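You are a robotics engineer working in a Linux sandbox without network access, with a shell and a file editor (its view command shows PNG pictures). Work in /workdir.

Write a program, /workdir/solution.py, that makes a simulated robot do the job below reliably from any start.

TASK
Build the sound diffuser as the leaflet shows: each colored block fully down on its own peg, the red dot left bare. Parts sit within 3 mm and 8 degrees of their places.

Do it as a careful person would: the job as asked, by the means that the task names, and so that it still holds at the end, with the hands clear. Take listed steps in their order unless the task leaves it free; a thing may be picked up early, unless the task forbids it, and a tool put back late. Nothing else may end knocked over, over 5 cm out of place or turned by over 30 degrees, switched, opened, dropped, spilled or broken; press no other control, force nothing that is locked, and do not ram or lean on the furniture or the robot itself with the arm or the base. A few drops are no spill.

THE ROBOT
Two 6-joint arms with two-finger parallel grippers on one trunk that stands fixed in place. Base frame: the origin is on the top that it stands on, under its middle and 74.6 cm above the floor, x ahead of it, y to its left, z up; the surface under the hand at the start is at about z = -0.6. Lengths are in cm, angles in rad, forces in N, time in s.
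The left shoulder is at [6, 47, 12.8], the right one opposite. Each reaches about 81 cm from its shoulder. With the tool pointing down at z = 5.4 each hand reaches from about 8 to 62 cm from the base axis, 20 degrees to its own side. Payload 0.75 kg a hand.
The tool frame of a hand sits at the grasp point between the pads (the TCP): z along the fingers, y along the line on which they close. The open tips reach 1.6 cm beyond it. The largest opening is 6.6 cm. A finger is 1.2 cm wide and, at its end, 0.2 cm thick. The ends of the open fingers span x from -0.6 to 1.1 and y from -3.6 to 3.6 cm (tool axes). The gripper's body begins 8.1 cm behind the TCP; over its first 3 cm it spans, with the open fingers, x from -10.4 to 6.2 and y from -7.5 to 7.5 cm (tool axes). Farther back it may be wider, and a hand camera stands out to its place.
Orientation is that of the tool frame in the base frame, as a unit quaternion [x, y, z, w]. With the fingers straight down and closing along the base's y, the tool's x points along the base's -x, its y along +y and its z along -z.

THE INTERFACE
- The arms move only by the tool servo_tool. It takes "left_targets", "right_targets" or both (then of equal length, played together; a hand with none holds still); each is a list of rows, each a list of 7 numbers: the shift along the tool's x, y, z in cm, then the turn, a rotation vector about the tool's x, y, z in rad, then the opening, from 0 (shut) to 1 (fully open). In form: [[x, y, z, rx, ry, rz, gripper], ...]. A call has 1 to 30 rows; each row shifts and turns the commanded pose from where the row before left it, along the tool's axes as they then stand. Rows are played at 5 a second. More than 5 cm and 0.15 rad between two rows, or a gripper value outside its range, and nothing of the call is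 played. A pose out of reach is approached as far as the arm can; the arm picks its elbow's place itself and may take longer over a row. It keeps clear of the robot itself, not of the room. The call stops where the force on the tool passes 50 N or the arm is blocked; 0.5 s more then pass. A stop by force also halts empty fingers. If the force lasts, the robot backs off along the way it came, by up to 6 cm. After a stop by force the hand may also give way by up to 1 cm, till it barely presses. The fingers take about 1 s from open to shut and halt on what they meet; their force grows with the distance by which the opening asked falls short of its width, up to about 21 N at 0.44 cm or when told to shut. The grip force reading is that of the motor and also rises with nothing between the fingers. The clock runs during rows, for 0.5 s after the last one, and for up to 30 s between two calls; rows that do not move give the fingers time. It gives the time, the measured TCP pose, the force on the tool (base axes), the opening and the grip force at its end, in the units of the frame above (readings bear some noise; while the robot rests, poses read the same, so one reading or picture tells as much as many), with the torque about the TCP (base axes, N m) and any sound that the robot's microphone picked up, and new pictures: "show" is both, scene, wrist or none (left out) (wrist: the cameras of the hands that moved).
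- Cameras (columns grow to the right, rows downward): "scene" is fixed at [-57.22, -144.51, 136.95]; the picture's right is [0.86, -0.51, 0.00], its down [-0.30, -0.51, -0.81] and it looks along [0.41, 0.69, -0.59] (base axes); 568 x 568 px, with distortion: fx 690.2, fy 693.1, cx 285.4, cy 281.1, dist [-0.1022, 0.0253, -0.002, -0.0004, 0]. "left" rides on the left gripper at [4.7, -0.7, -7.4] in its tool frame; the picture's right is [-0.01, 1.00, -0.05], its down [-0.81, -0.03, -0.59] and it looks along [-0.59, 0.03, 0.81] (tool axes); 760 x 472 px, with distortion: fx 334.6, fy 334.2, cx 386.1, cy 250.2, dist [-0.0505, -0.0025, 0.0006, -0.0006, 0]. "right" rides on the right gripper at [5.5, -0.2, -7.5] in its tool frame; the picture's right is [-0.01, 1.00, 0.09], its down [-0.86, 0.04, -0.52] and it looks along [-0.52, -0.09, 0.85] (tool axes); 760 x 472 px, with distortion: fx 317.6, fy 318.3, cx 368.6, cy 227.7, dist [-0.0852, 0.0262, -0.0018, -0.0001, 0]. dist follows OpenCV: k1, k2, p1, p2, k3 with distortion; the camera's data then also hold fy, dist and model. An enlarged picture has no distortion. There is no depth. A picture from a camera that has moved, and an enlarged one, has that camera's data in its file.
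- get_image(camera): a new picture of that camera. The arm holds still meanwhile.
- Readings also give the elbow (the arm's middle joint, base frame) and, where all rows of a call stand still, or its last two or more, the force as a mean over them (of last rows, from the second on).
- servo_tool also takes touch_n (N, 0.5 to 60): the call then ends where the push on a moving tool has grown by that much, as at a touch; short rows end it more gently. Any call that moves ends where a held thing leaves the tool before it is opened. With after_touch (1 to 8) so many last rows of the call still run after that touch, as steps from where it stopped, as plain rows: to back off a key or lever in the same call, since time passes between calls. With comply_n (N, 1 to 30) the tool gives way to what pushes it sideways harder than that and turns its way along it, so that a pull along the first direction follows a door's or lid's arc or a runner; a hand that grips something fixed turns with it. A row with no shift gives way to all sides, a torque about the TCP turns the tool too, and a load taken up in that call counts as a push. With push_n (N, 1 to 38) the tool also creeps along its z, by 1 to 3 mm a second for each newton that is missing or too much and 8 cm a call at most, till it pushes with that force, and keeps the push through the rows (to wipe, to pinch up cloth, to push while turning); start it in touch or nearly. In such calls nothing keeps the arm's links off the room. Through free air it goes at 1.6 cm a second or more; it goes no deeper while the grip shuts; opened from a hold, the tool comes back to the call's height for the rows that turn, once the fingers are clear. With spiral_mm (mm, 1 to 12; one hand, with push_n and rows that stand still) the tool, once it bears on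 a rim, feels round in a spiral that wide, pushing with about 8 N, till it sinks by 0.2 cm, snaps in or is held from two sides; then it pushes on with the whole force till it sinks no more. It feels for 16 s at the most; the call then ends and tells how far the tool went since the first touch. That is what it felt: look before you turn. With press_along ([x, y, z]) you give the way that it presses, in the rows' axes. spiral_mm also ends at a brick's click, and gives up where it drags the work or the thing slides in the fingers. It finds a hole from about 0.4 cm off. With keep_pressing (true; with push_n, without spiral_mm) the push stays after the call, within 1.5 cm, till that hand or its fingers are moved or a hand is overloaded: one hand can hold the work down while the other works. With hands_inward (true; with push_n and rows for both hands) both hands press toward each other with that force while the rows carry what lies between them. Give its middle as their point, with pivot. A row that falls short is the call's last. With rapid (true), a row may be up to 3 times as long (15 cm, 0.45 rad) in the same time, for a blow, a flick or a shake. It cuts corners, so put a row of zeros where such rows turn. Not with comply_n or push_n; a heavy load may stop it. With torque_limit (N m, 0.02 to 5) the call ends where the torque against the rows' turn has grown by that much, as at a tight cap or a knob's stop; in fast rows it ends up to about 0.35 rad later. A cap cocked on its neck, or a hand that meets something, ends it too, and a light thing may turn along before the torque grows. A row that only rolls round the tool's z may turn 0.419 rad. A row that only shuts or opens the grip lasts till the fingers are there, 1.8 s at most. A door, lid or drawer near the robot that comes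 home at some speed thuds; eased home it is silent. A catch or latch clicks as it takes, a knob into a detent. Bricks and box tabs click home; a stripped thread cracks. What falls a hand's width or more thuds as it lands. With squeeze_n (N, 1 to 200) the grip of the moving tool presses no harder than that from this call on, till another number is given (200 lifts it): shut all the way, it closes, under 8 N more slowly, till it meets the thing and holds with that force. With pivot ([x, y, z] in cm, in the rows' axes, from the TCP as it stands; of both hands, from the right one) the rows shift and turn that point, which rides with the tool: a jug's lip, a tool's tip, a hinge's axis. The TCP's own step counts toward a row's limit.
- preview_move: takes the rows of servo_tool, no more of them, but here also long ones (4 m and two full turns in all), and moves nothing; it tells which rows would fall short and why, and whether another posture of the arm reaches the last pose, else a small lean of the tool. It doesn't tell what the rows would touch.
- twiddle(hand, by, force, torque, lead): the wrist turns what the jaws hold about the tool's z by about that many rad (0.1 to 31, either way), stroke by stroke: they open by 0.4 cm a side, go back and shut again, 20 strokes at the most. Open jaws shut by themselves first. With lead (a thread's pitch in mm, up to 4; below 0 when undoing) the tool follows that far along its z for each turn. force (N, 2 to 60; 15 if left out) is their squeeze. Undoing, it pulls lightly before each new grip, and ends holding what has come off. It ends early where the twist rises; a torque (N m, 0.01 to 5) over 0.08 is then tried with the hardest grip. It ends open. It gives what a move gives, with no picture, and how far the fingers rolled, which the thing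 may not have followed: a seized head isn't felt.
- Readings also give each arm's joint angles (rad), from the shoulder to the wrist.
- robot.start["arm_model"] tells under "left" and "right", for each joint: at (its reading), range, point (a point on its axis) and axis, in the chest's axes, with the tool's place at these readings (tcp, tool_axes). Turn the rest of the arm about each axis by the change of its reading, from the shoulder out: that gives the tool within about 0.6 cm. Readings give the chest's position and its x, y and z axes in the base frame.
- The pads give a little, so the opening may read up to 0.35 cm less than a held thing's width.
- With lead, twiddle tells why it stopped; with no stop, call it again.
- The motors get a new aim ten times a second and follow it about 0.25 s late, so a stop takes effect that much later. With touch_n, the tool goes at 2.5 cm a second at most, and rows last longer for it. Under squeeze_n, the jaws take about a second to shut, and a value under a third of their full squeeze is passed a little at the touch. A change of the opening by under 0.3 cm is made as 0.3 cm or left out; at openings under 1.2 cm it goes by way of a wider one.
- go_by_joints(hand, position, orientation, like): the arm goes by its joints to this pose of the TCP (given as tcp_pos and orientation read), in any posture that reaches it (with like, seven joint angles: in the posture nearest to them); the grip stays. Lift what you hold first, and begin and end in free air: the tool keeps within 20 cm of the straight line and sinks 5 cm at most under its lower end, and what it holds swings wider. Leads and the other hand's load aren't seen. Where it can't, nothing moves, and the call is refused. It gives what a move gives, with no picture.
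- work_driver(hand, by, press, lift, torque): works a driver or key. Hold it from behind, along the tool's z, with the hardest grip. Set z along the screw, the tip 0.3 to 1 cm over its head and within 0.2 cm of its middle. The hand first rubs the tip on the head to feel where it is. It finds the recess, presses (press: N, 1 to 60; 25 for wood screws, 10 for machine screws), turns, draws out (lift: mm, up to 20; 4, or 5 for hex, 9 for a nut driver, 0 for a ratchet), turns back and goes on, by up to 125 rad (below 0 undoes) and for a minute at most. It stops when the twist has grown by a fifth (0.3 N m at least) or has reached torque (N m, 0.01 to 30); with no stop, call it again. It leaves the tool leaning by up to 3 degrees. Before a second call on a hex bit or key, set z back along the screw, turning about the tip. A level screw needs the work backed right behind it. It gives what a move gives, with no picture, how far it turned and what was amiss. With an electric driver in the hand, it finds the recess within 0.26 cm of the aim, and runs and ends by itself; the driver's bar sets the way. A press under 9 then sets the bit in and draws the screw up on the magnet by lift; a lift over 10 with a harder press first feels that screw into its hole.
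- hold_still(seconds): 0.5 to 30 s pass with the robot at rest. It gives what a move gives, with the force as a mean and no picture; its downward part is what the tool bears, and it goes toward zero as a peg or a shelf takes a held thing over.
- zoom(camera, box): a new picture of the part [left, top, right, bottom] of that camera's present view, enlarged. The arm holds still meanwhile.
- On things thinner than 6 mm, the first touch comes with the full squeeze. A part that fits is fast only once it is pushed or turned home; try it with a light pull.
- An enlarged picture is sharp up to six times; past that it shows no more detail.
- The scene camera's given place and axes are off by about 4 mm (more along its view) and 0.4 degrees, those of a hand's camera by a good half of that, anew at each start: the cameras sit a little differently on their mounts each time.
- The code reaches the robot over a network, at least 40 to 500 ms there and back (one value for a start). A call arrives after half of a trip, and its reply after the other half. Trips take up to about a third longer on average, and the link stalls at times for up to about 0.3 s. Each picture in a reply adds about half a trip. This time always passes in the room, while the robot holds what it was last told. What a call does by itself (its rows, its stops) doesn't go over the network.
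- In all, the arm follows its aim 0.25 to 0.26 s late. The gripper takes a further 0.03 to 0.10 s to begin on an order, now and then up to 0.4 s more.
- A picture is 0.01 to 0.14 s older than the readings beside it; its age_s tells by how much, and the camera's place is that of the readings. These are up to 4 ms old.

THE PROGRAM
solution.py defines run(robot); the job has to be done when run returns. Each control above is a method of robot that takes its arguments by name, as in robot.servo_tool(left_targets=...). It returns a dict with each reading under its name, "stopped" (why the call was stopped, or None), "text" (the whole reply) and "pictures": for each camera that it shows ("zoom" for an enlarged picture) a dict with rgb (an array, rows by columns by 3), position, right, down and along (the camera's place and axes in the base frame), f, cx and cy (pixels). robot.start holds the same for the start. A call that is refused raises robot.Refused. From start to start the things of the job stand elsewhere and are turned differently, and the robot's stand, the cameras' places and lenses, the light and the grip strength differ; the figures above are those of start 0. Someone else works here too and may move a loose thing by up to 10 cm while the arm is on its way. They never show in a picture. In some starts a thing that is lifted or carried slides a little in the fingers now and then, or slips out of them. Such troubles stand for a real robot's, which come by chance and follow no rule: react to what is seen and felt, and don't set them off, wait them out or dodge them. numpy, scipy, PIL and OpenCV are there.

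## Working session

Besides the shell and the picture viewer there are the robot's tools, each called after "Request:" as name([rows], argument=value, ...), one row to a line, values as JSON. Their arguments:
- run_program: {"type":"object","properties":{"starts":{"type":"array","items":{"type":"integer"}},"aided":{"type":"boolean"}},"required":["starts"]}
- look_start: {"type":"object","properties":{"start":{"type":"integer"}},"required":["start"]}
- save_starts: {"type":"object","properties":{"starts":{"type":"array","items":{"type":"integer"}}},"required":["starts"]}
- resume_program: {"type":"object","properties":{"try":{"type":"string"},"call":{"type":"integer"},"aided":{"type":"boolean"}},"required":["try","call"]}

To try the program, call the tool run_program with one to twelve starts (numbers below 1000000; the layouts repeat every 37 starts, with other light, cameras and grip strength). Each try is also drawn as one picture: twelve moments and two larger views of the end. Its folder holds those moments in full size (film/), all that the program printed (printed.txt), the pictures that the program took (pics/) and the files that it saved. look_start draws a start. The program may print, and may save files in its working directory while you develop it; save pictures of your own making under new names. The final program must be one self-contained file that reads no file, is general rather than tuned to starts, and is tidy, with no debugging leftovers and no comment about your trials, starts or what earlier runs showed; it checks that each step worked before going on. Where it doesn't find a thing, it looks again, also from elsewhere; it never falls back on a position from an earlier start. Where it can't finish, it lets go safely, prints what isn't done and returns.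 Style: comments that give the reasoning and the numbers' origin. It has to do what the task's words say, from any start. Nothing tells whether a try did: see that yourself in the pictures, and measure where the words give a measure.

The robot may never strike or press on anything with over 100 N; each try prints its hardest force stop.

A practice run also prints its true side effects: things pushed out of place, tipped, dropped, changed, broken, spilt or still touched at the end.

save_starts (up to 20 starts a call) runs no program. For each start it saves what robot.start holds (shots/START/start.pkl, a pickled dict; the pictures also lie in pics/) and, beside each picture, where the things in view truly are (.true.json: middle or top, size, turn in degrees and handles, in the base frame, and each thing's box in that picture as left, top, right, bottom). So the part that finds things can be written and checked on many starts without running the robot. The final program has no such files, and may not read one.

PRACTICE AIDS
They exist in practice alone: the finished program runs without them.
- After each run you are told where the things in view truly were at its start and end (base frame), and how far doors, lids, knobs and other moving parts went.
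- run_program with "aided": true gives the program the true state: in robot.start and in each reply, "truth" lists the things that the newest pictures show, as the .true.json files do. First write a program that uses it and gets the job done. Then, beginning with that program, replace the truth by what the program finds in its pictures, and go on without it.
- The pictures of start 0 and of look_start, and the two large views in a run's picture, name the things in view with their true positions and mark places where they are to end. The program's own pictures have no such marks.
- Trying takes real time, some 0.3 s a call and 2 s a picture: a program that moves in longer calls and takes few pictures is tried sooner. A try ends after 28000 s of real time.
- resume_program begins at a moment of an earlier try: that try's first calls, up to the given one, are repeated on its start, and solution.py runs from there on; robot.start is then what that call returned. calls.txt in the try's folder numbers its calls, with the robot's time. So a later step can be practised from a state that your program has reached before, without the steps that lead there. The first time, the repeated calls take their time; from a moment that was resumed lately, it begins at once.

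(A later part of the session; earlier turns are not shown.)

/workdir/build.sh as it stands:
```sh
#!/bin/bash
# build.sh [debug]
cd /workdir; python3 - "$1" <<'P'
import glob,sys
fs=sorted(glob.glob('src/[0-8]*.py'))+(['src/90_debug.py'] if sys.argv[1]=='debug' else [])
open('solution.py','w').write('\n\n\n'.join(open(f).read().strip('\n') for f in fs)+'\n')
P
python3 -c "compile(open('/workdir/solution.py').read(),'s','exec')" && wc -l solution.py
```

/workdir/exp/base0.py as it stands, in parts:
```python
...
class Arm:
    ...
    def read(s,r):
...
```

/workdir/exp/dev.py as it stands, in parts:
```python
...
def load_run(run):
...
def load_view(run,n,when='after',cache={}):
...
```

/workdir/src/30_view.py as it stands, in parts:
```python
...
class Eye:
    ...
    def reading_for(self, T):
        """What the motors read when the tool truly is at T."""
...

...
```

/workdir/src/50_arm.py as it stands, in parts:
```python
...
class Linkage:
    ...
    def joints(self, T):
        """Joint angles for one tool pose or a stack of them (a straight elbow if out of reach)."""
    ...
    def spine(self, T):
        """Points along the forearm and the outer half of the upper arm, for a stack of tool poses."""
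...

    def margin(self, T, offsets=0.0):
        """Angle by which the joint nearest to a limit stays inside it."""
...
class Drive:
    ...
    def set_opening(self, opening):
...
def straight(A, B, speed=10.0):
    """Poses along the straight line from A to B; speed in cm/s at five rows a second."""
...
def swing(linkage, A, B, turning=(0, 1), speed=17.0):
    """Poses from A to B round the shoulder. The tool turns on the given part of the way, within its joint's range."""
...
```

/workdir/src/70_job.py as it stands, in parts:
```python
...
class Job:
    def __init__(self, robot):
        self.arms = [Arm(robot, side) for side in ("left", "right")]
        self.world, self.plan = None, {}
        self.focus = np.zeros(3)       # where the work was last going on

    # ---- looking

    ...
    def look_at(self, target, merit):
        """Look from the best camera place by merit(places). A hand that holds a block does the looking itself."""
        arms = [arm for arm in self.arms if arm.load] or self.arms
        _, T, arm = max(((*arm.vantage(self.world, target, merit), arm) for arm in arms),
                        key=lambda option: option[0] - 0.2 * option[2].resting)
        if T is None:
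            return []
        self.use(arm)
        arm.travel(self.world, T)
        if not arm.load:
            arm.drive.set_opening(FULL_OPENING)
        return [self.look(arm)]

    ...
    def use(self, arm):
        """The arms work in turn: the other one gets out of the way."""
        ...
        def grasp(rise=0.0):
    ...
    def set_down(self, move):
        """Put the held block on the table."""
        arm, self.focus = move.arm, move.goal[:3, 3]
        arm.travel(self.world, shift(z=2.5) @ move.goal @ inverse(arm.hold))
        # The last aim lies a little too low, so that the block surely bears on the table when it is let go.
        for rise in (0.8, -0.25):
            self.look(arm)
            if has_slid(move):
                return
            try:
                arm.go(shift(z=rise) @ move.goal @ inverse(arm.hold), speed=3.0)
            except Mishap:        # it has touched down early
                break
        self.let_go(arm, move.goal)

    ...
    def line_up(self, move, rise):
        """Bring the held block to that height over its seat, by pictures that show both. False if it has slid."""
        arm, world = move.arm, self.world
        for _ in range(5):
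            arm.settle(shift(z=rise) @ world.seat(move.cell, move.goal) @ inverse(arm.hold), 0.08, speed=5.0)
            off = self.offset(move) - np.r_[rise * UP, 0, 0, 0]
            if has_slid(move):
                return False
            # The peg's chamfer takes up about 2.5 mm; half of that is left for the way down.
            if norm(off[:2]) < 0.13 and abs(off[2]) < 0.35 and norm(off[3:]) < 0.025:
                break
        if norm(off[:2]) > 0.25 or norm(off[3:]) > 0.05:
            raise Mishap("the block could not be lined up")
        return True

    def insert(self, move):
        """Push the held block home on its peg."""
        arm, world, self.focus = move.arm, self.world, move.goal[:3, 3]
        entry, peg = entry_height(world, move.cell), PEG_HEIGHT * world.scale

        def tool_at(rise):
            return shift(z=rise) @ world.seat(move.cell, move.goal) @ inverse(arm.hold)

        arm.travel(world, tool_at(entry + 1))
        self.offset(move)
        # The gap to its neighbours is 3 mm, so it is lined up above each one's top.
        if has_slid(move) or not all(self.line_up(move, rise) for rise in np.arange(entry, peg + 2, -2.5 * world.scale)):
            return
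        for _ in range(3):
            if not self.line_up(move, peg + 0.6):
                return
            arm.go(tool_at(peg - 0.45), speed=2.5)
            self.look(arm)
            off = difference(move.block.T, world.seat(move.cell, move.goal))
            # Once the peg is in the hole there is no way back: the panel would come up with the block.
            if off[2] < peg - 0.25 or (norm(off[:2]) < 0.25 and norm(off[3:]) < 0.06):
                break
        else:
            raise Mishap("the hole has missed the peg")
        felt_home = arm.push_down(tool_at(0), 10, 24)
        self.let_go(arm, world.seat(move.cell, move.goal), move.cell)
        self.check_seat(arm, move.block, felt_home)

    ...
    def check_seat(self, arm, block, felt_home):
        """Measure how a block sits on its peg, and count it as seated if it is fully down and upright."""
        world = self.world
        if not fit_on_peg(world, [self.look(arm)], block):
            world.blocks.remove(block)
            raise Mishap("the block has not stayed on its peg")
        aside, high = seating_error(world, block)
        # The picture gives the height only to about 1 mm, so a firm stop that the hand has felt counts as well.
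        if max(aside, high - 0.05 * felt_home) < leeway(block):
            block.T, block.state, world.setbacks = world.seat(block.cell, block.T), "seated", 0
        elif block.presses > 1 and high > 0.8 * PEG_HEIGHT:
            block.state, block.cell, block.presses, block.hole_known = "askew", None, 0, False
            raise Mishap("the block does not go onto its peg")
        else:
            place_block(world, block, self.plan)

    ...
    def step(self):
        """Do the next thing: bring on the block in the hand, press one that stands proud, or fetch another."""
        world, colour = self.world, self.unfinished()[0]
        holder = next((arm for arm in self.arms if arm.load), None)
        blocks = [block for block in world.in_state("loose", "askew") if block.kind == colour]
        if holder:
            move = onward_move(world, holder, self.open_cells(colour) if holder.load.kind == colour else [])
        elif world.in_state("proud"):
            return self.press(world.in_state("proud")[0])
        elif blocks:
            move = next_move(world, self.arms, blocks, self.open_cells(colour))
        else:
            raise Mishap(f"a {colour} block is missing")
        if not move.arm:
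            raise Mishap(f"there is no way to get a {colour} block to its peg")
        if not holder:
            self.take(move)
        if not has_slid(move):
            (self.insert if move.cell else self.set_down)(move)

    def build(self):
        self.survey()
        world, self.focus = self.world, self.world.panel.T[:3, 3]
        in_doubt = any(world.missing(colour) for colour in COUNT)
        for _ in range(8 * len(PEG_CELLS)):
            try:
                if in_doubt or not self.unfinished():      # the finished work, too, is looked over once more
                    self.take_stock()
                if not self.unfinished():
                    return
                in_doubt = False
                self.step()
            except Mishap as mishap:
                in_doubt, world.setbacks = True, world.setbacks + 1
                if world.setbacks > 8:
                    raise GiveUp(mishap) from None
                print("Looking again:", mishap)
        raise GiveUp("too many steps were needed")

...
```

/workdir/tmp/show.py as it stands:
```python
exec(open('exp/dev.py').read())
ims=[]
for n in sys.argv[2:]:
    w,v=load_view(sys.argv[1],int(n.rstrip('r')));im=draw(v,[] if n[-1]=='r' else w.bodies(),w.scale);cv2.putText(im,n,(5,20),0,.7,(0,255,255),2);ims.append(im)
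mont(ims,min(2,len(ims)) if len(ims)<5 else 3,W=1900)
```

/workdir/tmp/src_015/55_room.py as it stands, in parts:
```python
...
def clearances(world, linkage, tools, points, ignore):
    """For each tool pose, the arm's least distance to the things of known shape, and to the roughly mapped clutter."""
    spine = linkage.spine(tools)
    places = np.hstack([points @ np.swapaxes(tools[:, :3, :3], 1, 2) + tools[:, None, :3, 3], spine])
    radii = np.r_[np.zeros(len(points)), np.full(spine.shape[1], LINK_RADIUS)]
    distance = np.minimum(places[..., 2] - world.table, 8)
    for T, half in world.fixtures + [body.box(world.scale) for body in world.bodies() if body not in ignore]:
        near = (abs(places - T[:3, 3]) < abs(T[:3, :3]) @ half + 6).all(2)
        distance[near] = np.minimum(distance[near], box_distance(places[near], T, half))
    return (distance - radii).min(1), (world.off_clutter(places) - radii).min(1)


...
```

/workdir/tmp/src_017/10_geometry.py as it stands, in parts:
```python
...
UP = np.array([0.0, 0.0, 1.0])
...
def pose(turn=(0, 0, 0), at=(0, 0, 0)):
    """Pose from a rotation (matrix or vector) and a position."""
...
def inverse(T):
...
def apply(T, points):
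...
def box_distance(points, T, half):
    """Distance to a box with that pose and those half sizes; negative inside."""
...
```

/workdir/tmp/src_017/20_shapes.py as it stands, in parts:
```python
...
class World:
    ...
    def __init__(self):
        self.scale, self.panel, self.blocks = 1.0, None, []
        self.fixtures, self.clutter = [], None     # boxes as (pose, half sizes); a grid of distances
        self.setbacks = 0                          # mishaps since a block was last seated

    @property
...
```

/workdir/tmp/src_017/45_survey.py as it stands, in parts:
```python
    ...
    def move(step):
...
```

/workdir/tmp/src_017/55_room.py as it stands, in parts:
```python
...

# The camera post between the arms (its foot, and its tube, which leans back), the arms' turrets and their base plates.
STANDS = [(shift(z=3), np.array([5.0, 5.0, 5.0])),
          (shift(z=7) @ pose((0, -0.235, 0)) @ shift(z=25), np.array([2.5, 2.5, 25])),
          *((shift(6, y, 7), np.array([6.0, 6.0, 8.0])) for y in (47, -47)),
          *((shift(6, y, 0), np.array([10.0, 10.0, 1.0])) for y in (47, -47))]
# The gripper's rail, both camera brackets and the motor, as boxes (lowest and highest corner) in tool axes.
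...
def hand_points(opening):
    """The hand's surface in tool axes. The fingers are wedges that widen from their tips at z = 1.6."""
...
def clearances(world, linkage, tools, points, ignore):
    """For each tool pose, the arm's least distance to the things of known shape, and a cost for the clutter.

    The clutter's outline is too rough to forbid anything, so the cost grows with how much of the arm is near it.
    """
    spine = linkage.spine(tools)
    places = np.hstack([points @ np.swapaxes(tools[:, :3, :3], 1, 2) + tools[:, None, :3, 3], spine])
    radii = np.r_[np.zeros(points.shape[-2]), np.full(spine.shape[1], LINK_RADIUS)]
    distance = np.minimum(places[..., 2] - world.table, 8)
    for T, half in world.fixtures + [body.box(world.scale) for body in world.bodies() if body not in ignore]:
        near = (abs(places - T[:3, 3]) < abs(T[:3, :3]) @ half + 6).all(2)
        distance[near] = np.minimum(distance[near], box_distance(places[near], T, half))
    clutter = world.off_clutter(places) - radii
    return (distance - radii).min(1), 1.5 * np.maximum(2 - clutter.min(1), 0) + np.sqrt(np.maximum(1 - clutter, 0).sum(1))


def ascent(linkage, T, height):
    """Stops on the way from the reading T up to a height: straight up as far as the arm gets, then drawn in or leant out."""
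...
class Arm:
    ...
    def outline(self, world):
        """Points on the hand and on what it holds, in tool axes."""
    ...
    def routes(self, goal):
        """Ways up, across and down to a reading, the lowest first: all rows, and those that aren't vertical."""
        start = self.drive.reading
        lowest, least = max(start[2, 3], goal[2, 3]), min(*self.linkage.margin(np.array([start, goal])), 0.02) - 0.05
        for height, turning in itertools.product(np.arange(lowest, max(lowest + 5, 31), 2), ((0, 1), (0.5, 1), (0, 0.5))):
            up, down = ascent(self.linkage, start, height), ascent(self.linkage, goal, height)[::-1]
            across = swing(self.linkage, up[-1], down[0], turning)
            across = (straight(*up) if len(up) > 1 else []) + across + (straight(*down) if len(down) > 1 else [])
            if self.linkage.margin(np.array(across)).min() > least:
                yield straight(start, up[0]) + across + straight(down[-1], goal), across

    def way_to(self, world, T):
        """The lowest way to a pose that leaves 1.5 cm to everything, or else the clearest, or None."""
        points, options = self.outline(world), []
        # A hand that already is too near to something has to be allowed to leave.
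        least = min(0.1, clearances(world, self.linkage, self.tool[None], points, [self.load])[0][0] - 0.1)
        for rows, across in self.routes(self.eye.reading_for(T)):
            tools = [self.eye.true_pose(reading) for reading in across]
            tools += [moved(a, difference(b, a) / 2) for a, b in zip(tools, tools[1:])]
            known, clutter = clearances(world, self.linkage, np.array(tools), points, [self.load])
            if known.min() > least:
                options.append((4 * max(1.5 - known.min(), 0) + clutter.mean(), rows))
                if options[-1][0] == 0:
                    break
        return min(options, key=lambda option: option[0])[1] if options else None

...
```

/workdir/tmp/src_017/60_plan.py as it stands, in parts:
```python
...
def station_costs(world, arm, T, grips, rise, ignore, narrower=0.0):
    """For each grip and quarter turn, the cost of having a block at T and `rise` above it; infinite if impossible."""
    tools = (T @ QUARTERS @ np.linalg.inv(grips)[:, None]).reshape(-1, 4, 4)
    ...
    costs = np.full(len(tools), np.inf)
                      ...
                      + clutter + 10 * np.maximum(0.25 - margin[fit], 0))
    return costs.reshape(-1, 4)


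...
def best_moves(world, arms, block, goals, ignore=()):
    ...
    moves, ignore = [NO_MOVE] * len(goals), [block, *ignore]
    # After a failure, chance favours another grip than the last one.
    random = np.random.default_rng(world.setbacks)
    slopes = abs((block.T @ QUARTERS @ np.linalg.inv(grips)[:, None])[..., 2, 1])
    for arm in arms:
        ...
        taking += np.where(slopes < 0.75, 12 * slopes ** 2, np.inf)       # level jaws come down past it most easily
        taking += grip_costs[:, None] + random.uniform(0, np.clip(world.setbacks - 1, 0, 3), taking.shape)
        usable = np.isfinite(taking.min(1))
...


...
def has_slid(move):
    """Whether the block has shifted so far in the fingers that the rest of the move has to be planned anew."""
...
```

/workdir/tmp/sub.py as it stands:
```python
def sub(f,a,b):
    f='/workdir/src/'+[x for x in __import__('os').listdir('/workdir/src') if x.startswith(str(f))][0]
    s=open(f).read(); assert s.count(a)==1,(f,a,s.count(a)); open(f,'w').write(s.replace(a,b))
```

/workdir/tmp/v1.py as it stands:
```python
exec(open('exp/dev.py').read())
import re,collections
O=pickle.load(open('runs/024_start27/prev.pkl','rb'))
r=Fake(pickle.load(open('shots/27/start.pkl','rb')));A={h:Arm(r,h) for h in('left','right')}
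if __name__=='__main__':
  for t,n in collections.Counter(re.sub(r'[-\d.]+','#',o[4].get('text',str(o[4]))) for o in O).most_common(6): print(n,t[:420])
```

```bash
cd /workdir && cat > tmp/v2.py <<'E'
__name__='x';exec(open('tmp/v1.py').read())
H=hand_points(5.3);D=[]
for h,T,k,n,r in O:
    L=A[h].linkage;bad='short' in r['text'];P=apply(T,H);rel=P-L.shoulder*(1,1,0);sp=L.spine(T[None])[0]
    d=[box_distance(P,*b).min() for b in STANDS]
    m=re.findall(r'short by ([\d.]+)',r['text'])
    D.append((bad,float(m[-1]) if m else 0,k,d[0],d[1],min(d[2:4]),min(d[4:]),norm(rel[:,:2],axis=1).min(),*(T[:3,3]*(1,np.sign(L.shoulder[1]),1)),*L.joints(T)))
D=np.array(D);B=D[D[:,0]>0]
print('short k foot tube turret plate radial | xyz | q');B=B[np.argsort(-B[:,2])];print(B[:34,1:].round(1))
for lo in np.arange(-.5,5,.5):
    m=(D[:,2]>=lo)&(D[:,2]<lo+.5);own=np.argmin(D[:,3:7],1)
    print(lo,[ '%d/%d'%(D[(own==j)&(D[:,3+j]>=lo)&(D[:,3+j]<lo+.5),0].sum(),((own==j)&(D[:,3+j]>=lo)&(D[:,3+j]<lo+.5)).sum()) for j in range(4)])
E
python3 tmp/v2.py
```

```text
short k foot tube turret plate radial | xyz | q
[[ 1.5  4.  11.9 14.6  4.5  4.1 10.9  5.7 34.6  6.1 -1.6  0.3  2.2  0.   1.5  0. ]
 [ 2.8  3.3 38.6 41.8  3.3  3.9  9.3 17.1 48.1  6.2  0.   0.1  2.3  0.   1.4  0. ]
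 [ 0.6  3.2 40.4 43.5  3.2  4.7  9.2 18.7 50.2  6.9  0.  -0.   2.3  0.1  1.4  0.2]
 [ 2.4  2.9 27.5 30.8  2.9  4.  11.  15.4 37.5  6.7 -0.5  0.3  2.2 -0.2  1.6  3. ]
 [ 0.5  2.6 33.6 36.7  2.6  5.5  8.6 18.4 38.9  7.9 -0.1 -0.1  2.3 -0.4  1.3 -0.6]
 [ 4.4  2.5 17.3 18.9  2.7  2.5  9.8 13.  36.3  5.3 -1.4  0.2  2.3  0.3  1.5 -2.9]
 [ 4.   2.4 42.5 45.   2.4  2.8  7.  18.3 50.   5.7 -0.5 -0.1  2.4  0.2  1.3 -2.9]
 [ 3.3  2.4 32.3 35.3  2.4  4.5  4.6 15.6 41.8  7.3 -0.2 -0.3  2.4 -0.1  1.3  2.8]
 [ 0.9  2.3 31.6 35.1  2.3  4.8  8.3 27.8 36.2  3.4  0.2 -0.2  2.6  0.9  0.4  1.8]
 [ 1.1  2.2 37.9 41.2  2.5  2.7  8.6 21.1 49.4  3.5  0.1 -0.1  2.4 -0.2  1.   2.5]
 [ 2.1  1.9 31.5 34.8  1.9  6.1  8.  17.4 46.3  8.2 -0.6  0.1  2.3  0.3  1.6  0.3]
 [ 4.8  1.8 45.  48.4  1.8  2.3  9.1 17.8 49.7  5.1  0.7  0.2  2.3 -0.3  1.4  2.9]
 [ 0.4  1.6 33.3 36.6  1.6  2.7  7.8 16.7 43.1  5.1  0.2 -0.   2.4  0.1  1.3  0.1]
 [ 4.3  1.5 19.4 22.   1.5  2.4  7.6 11.5 31.7  3.1 -2.1  0.1  2.5  0.8  1.1  0.5]
 [ 2.2  1.5 21.6 24.9  1.5  2.9 10.  22.9 38.9  2.3 -1.1  0.1  2.5  0.8  1.   0.7]
 [ 0.3  1.2 34.1 37.4  2.1  6.3 10.2 27.6 47.6  2.3  0.2 -0.1  2.5 -0.5  0.6 -1.9]
 [ 0.7  1.2 26.7 29.4  1.2  3.   9.1 21.  43.4  4.9 -0.9  0.1  2.4  0.5  1.3 -2.7]
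 [ 0.9  1.2 15.8 18.3  4.1  3.6 10.1  9.1 30.   2.   2.   0.2  2.4 -0.6  1.1 -0.5]
 [ 2.   1.2 40.1 43.3  1.2  2.6  7.6 15.8 51.6  4.7  0.   0.3  2.3 -0.2  1.4 -0.2]
 [ 3.8  1.1 42.7 45.7  1.1  1.2  8.3 18.9 51.1  4.   0.6 -0.1  2.4 -0.2  1.2  2.7]
 [ 2.1  1.1 42.4 45.4  1.1  2.   8.3 20.6 50.8  3.8  0.6 -0.1  2.4 -0.3  1.1  2.5]
 [ 2.5  1.1 34.  37.3  1.1  2.1  8.2 18.9 47.7  4.9 -0.4 -0.   2.4  0.3  1.3 -2.7]
 [ 2.7  1.  38.  41.4  1.4  2.   7.5 21.2 47.8  2.2  0.  -0.2  2.5 -0.1  0.8  1.9]
 [ 2.8  0.8 31.4 34.8  0.8  1.3  8.6 18.8 39.8  2.1  0.3 -0.   2.4  0.2  1.  -2.7]
 [ 3.   0.7 36.5 39.9  1.2  1.6  7.3 20.7 48.3  2.   0.3 -0.1  2.5 -0.3  0.9  2.3]
 [ 1.7  0.7 33.1 36.6  3.3  3.   9.3 22.5 50.   1.6 -0.4  0.1  2.4  0.6  1.   0.6]
 [ 0.5  0.6 35.7 39.3  3.6  3.5  9.9 29.8 40.3  1.5  0.  -0.   2.6  1.1  0.4  1.5]
 [ 2.   0.5 39.7 42.6  0.5  6.3  5.4 15.  48.6  8.8  0.3 -0.2  2.4 -0.   1.5 -0.1]
 [ 1.9  0.5 44.7 47.8  1.4  2.7  9.6 22.9 51.8  1.5 -0.8 -0.   2.5  0.6  0.9  0.8]
 [ 2.3  0.5 38.1 41.4  1.   2.4  7.  22.3 46.5  1.7 -0.2 -0.2  2.6  0.3  0.7 -1.4]
 [ 3.6  0.4 29.2 32.5  0.4  0.8  7.4 19.9 40.6  2.4 -0.3 -0.2  2.6 -0.2  0.8  1.6]
 [ 1.5  0.4 38.9 42.2  1.4  2.7  7.4 22.4 48.   1.6 -0.3 -0.2  2.6  0.2  0.7 -1.2]
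 [ 4.8  0.4 21.4 24.4  2.2  1.6 10.6 -1.9 29.3  1.7  2.7  0.2  2.5 -0.9  1.   2.7]
 [ 3.4  0.4 17.1 19.6  2.3  1.3  9.6  5.7 32.5  1.7  2.   0.1  2.4 -0.3  1.1  2.7]]
-0.5 ['3/23', '2/25', '10/12', '4/7']
0.0 ['0/29', '0/16', '8/9', '2/4']
0.5 ['0/22', '0/18', '4/6', '2/5']
1.0 ['0/24', '0/19', '10/12', '1/5']
1.5 ['0/21', '0/26', '4/7', '1/6']
2.0 ['0/24', '0/17', '4/6', '0/10']
2.5 ['0/22', '0/25', '3/8', '2/11']
3.0 ['0/18', '0/19', '2/7', '0/7']
3.5 ['0/16', '0/20', '0/7', '2/9']
4.0 ['0/20', '0/16', '0/12', '1/11']
4.5 ['0/30', '0/18', '0/7', '0/14']
```

```bash
cd /workdir && cat > tmp/v3.py <<'E'
__name__='x';exec(open('tmp/v1.py').read())
H=hand_points(5.3);P=[];bad=[]
for h,T,k,n,r in O:
    L=A[h].linkage;X=apply(T,H)
    if min(box_distance(X,*b).min() for b in STANDS[:2])<0.1: continue
    P.append((X-L.shoulder*(1,1,0))*(1,np.sign(L.shoulder[1]),1));bad.append('short' in r['text'])
P=np.array(P);bad=np.array(bad);near=norm(P[:,:,:2],axis=2).min(1)<22;P,bad=P[near],bad[near];print(len(P),bad.sum())
res=[]
for shape in ('box','cyl'):
  rad=abs(P[...,:2]).max(2) if shape=='box' else norm(P[...,:2],axis=2)
  for a in np.arange(9,16,.5):
    for hh in np.arange(2,16,1.):
      for sl in (0,.3,.6,1):
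        d=np.maximum(rad-a+sl*P[...,2],P[...,2]-hh).min(1);t=d[bad].max();res.append(((d[~bad]<=t).sum(),shape,a,hh,sl,t))
for x in sorted(res)[:10]: print(x)
E
python3 tmp/v3.py; python3 tmp/show.py 018_start27 2r 40
```

```text
636 60
(np.int64(12), 'cyl', np.float64(9.0), np.float64(6.0), 0, np.float64(2.3017888160833486))
(np.int64(12), 'cyl', np.float64(9.5), np.float64(6.0), 0, np.float64(1.8913754957962343))
(np.int64(12), 'cyl', np.float64(10.0), np.float64(7.0), 0, np.float64(1.3017888160833486))
(np.int64(12), 'cyl', np.float64(10.5), np.float64(7.0), 0, np.float64(0.8913754957962343))
(np.int64(12), 'cyl', np.float64(11.0), np.float64(8.0), 0, np.float64(0.3017888160833486))
(np.int64(12), 'cyl', np.float64(11.5), np.float64(8.0), 0, np.float64(-0.10862450420376568))
(np.int64(12), 'cyl', np.float64(12.0), np.float64(9.0), 0, np.float64(-0.6982111839166514))
(np.int64(12), 'cyl', np.float64(12.5), np.float64(9.0), 0, np.float64(-1.1086245042037657))
(np.int64(12), 'cyl', np.float64(13.0), np.float64(10.0), 0, np.float64(-1.6982111839166514))
(np.int64(12), 'cyl', np.float64(13.5), np.float64(10.0), 0, np.float64(-2.1086245042037657))
```

View /workdir/tmp/a.png

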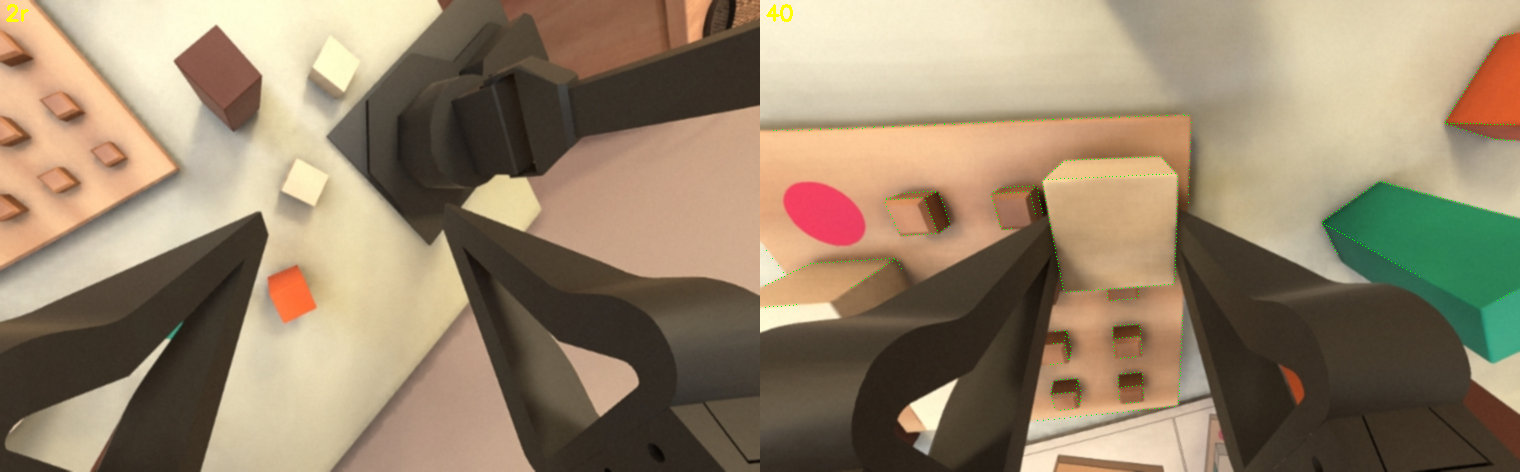

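```bash
cd /workdir && python3 - <<'E'
exec(open('tmp/sub.py').read())
sub(55,'''# The camera post between the arms (its foot, and its tube, which leans back), the arms' turrets and their base plates.
''','''# The camera post between the arms (its foot, and its tube, which leans back), the arms' turrets and base plates,
# and the round zone about each turret that the robot keeps its hands out of, as preview_move shows it.
''')
sub(55,'''np.array([10.0, 10.0, 1.0])) for y in (47, -47))]''','''np.array([10.0, 10.0, 1.0])) for y in (47, -47)),
          *((pose(k * np.pi / 6 * UP, (6, y, 0)), np.array([11.2, 3.0, 8.3])) for y in (47, -47) for k in range(6))]''')
E
python3 tmp/p1.py 27 28 31 26; cat > tmp/v4.py <<'E'
exec(open('exp/dev.py').read())
R,A=load_run('018_start27');w,v=load_view('018_start27',len(R)-1);a=v.arm;a.drive.reading=v.reading;a.drive.width=v.opening
print(a.linkage.joints(v.reading),a.linkage.margin(v.reading),a.linkage.limits.T,a.linkage.crank)
goal=a.eye.reading_for(a.rest)
up=ascent(a.linkage,v.reading,28);print([u[:3,3] for u in up])
for T in swing(a.linkage,up[-1],goal)[::3]: print(T[:3,3],a.linkage.joints(T),a.linkage.margin(T).round(2),clearances(w,a.linkage,T[None],a.outline(w),[]))
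print(a.linkage.margin(np.array(straight(*up))))
E
python3 tmp/v4.py
```

```text
27 15 11s Lc10(3) Lb30!(1) Rt10*(1)
28 15 13s Lc40(4) Lc20(5) Rb10*(3)
31 14 9s Lo20(3)
26 15 16s Lc30(4) Rt10*(1) Rb10*(1)
[-2.09  0.03  2.34  0.55  1.48  0.55] 0.024673043041525566 [[-3.05 -0.35  0.15 -3.05  0.15 -3.05]
 [ 3.05  1.42  2.91  3.05  2.2   3.05]] 0.19570611023918283
[array([ 9.56, 32.26,  8.79]), array([12.37, 20.59, 28.  ])]
[13.19 20.86 28.  ] [-1.79  0.05  1.58  0.74  1.91  1.15] 0.03 (array([4.]), array([0.]))
[17.13 22.56 28.01] [-1.59  0.02  1.57  0.66  1.88  0.99] -0.01 (array([4.]), array([0.]))
[20.72 24.85 28.02] [-1.38 -0.02  1.55  0.57  1.85  0.84] -0.04 (array([4.]), array([0.]))
[23.87 27.65 28.02] [-1.17 -0.05  1.54  0.47  1.82  0.68] -0.05 (array([4.]), array([0.]))
[26.5  30.89 28.03] [-0.94 -0.08  1.54  0.36  1.79  0.52] -0.05 (array([4.]), array([0.]))
[28.57 34.46 28.04] [-0.7  -0.1   1.54  0.25  1.77  0.36] -0.02 (array([4.]), array([0.]))
[30.03 38.28 28.04] [-0.46 -0.12  1.54  0.14  1.75  0.21] 0.03 (array([4.]), array([0.]))
[30.85 42.24 28.05] [-0.21 -0.14  1.54  0.03  1.74  0.05] 0.1 (array([4.]), array([0.]))
[31.04 44.75 28.05] [-0.06 -0.15  1.55 -0.03  1.74 -0.05] 0.15 (array([4.]), array([0.]))
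[ 0.01 -0.01 -0.03 -0.04 -0.04 -0.04 -0.04 -0.04 -0.03 -0.02 -0.    0.02  0.03  0.04]
```

```bash
cd /workdir && python3 - <<'E'
exec(open('tmp/sub.py').read())
sub(55,'''the lowest first: all rows, and those that aren't vertical."""
        start = self.drive.reading
        lowest, least = max(start[2, 3], goal[2, 3]), min(*self.linkage.margin(np.array([start, goal])), 0.02) - 0.05
''','''the lowest first.

        For each: all its rows, those that aren't vertical, and the angle by which it cuts into the joints' limits.
        """
        start = self.drive.reading
        lowest, at_ends = max(start[2, 3], goal[2, 3]), min(*self.linkage.margin(np.array([start, goal])), 0)
''')
sub(55,'''            if self.linkage.margin(np.array(across)).min() > least:
                yield straight(start, up[0]) + across + straight(down[-1], goal), across
''','''            excess = max(at_ends - self.linkage.margin(np.array(across)).min(), 0)
            if excess < 0.1:
                yield straight(start, up[0]) + across + straight(down[-1], goal), across, excess
''')
sub(55,'for rows, across in self.routes','for rows, across, excess in self.routes')
sub(55,'+ clutter.mean(), rows))\n                if options[-1][0] == 0:','+ clutter.mean() + 30 * excess, rows))\n                if options[-1][0] < 0.01:')
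sub(55,'np.zeros(points.shape[-2])','np.zeros(len(points))')
sub(20,'''        self.setbacks = 0                          # mishaps since a block was last seated
''','''        self.setbacks = []      # for each mishap since a block was last seated, the tool pose that was aimed at
''')
sub(60,'''    return costs.reshape(-1, 4)
''','''    # Poses like those at which something went wrong cost more, and after the third time they are left alone.
    failures = sum((np.exp(-np.square((tools - aim) * (2.5, 2.5, 2.5, 0.4)).sum((1, 2)))
                    for aim in world.setbacks if aim is not None), np.zeros(len(tools)))
    return (costs + np.where(failures < 2.2, 2 * failures ** 2, np.inf)).reshape(-1, 4)
''')
sub(60,'''    # After a failure, chance favours another grip than the last one.
    random = np.random.default_rng(world.setbacks)
''','')
sub(60,"grip_costs[:, None] + random.uniform(0, np.clip(world.setbacks - 1, 0, 3), taking.shape)","grip_costs[:, None]")
sub(70,'''        self.focus = np.zeros(3)       # where the work was last going on
''','''        self.focus = np.zeros(3)       # where the work was last going on
        self.aim = None                # the tool pose that the present step leads to
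''')
sub(70,'''        self.use(arm)
        # Things may have been moved''','''        self.aim = grasp()
        self.use(arm)
        # Things may have been moved''')
sub(70,'''        if not has_slid(move):
            (self''','''        if not has_slid(move):
            self.focus, self.aim = move.goal[:3, 3], move.goal @ inverse(move.hold)
            (self''')
sub(70,'arm, self.focus = move.arm, move.goal[:3, 3]','arm = move.arm')
sub(70,'arm, world, self.focus = move.arm, self.world, move.goal[:3, 3]','arm, world = move.arm, self.world')
sub(70,'''        self.use(arm)
        arm.drive.set_opening(0)
''','''        self.aim = T
        self.use(arm)
        arm.drive.set_opening(0)
''')
sub(70,'"seated", 0','"seated", []')
sub(70,'''            try:
                if in_doubt or''','''            try:
                self.aim = None
                if in_doubt or''')
sub(70,'''                in_doubt, world.setbacks = True, world.setbacks + 1
                if world.setbacks > 8:''','''                in_doubt = True
                world.setbacks.append(self.aim)
                if len(world.setbacks) > 9:''')
sub(70,'f"a {colour} block is missing"','f"one of the {colour} blocks is missing"')
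sub(70,'f"there is no way to get a {colour} block to its peg"','f"there is no way to get any {colour} block to its peg"')
E
grep -n setbacks src/*.py | cut -c1-150; python3 tmp/p1.py 27 36; ./build.sh debug
```

```text
src/20_shapes.py:149:        self.setbacks = []      # for each mishap since a block was last seated, the tool pose that was aimed at
src/60_plan.py:47:                    for aim in world.setbacks if aim is not None), np.zeros(len(tools)))
src/70_job.py:74:        others = [([block], 0.2) for block in self.world.in_state("loose") if not self.world.setbacks]
src/70_job.py:281:            block.T, block.state, world.setbacks = world.seat(block.cell, block.T), "seated", []
src/70_job.py:334:                world.setbacks.append(self.aim)
src/70_job.py:335:                if len(world.setbacks) > 9:
27 15 11s Lc10(3) Lb30!(1) Rt10*(1)
36 15 16s Lc-40(8) Rb20*(1)
2360 solution.py
```

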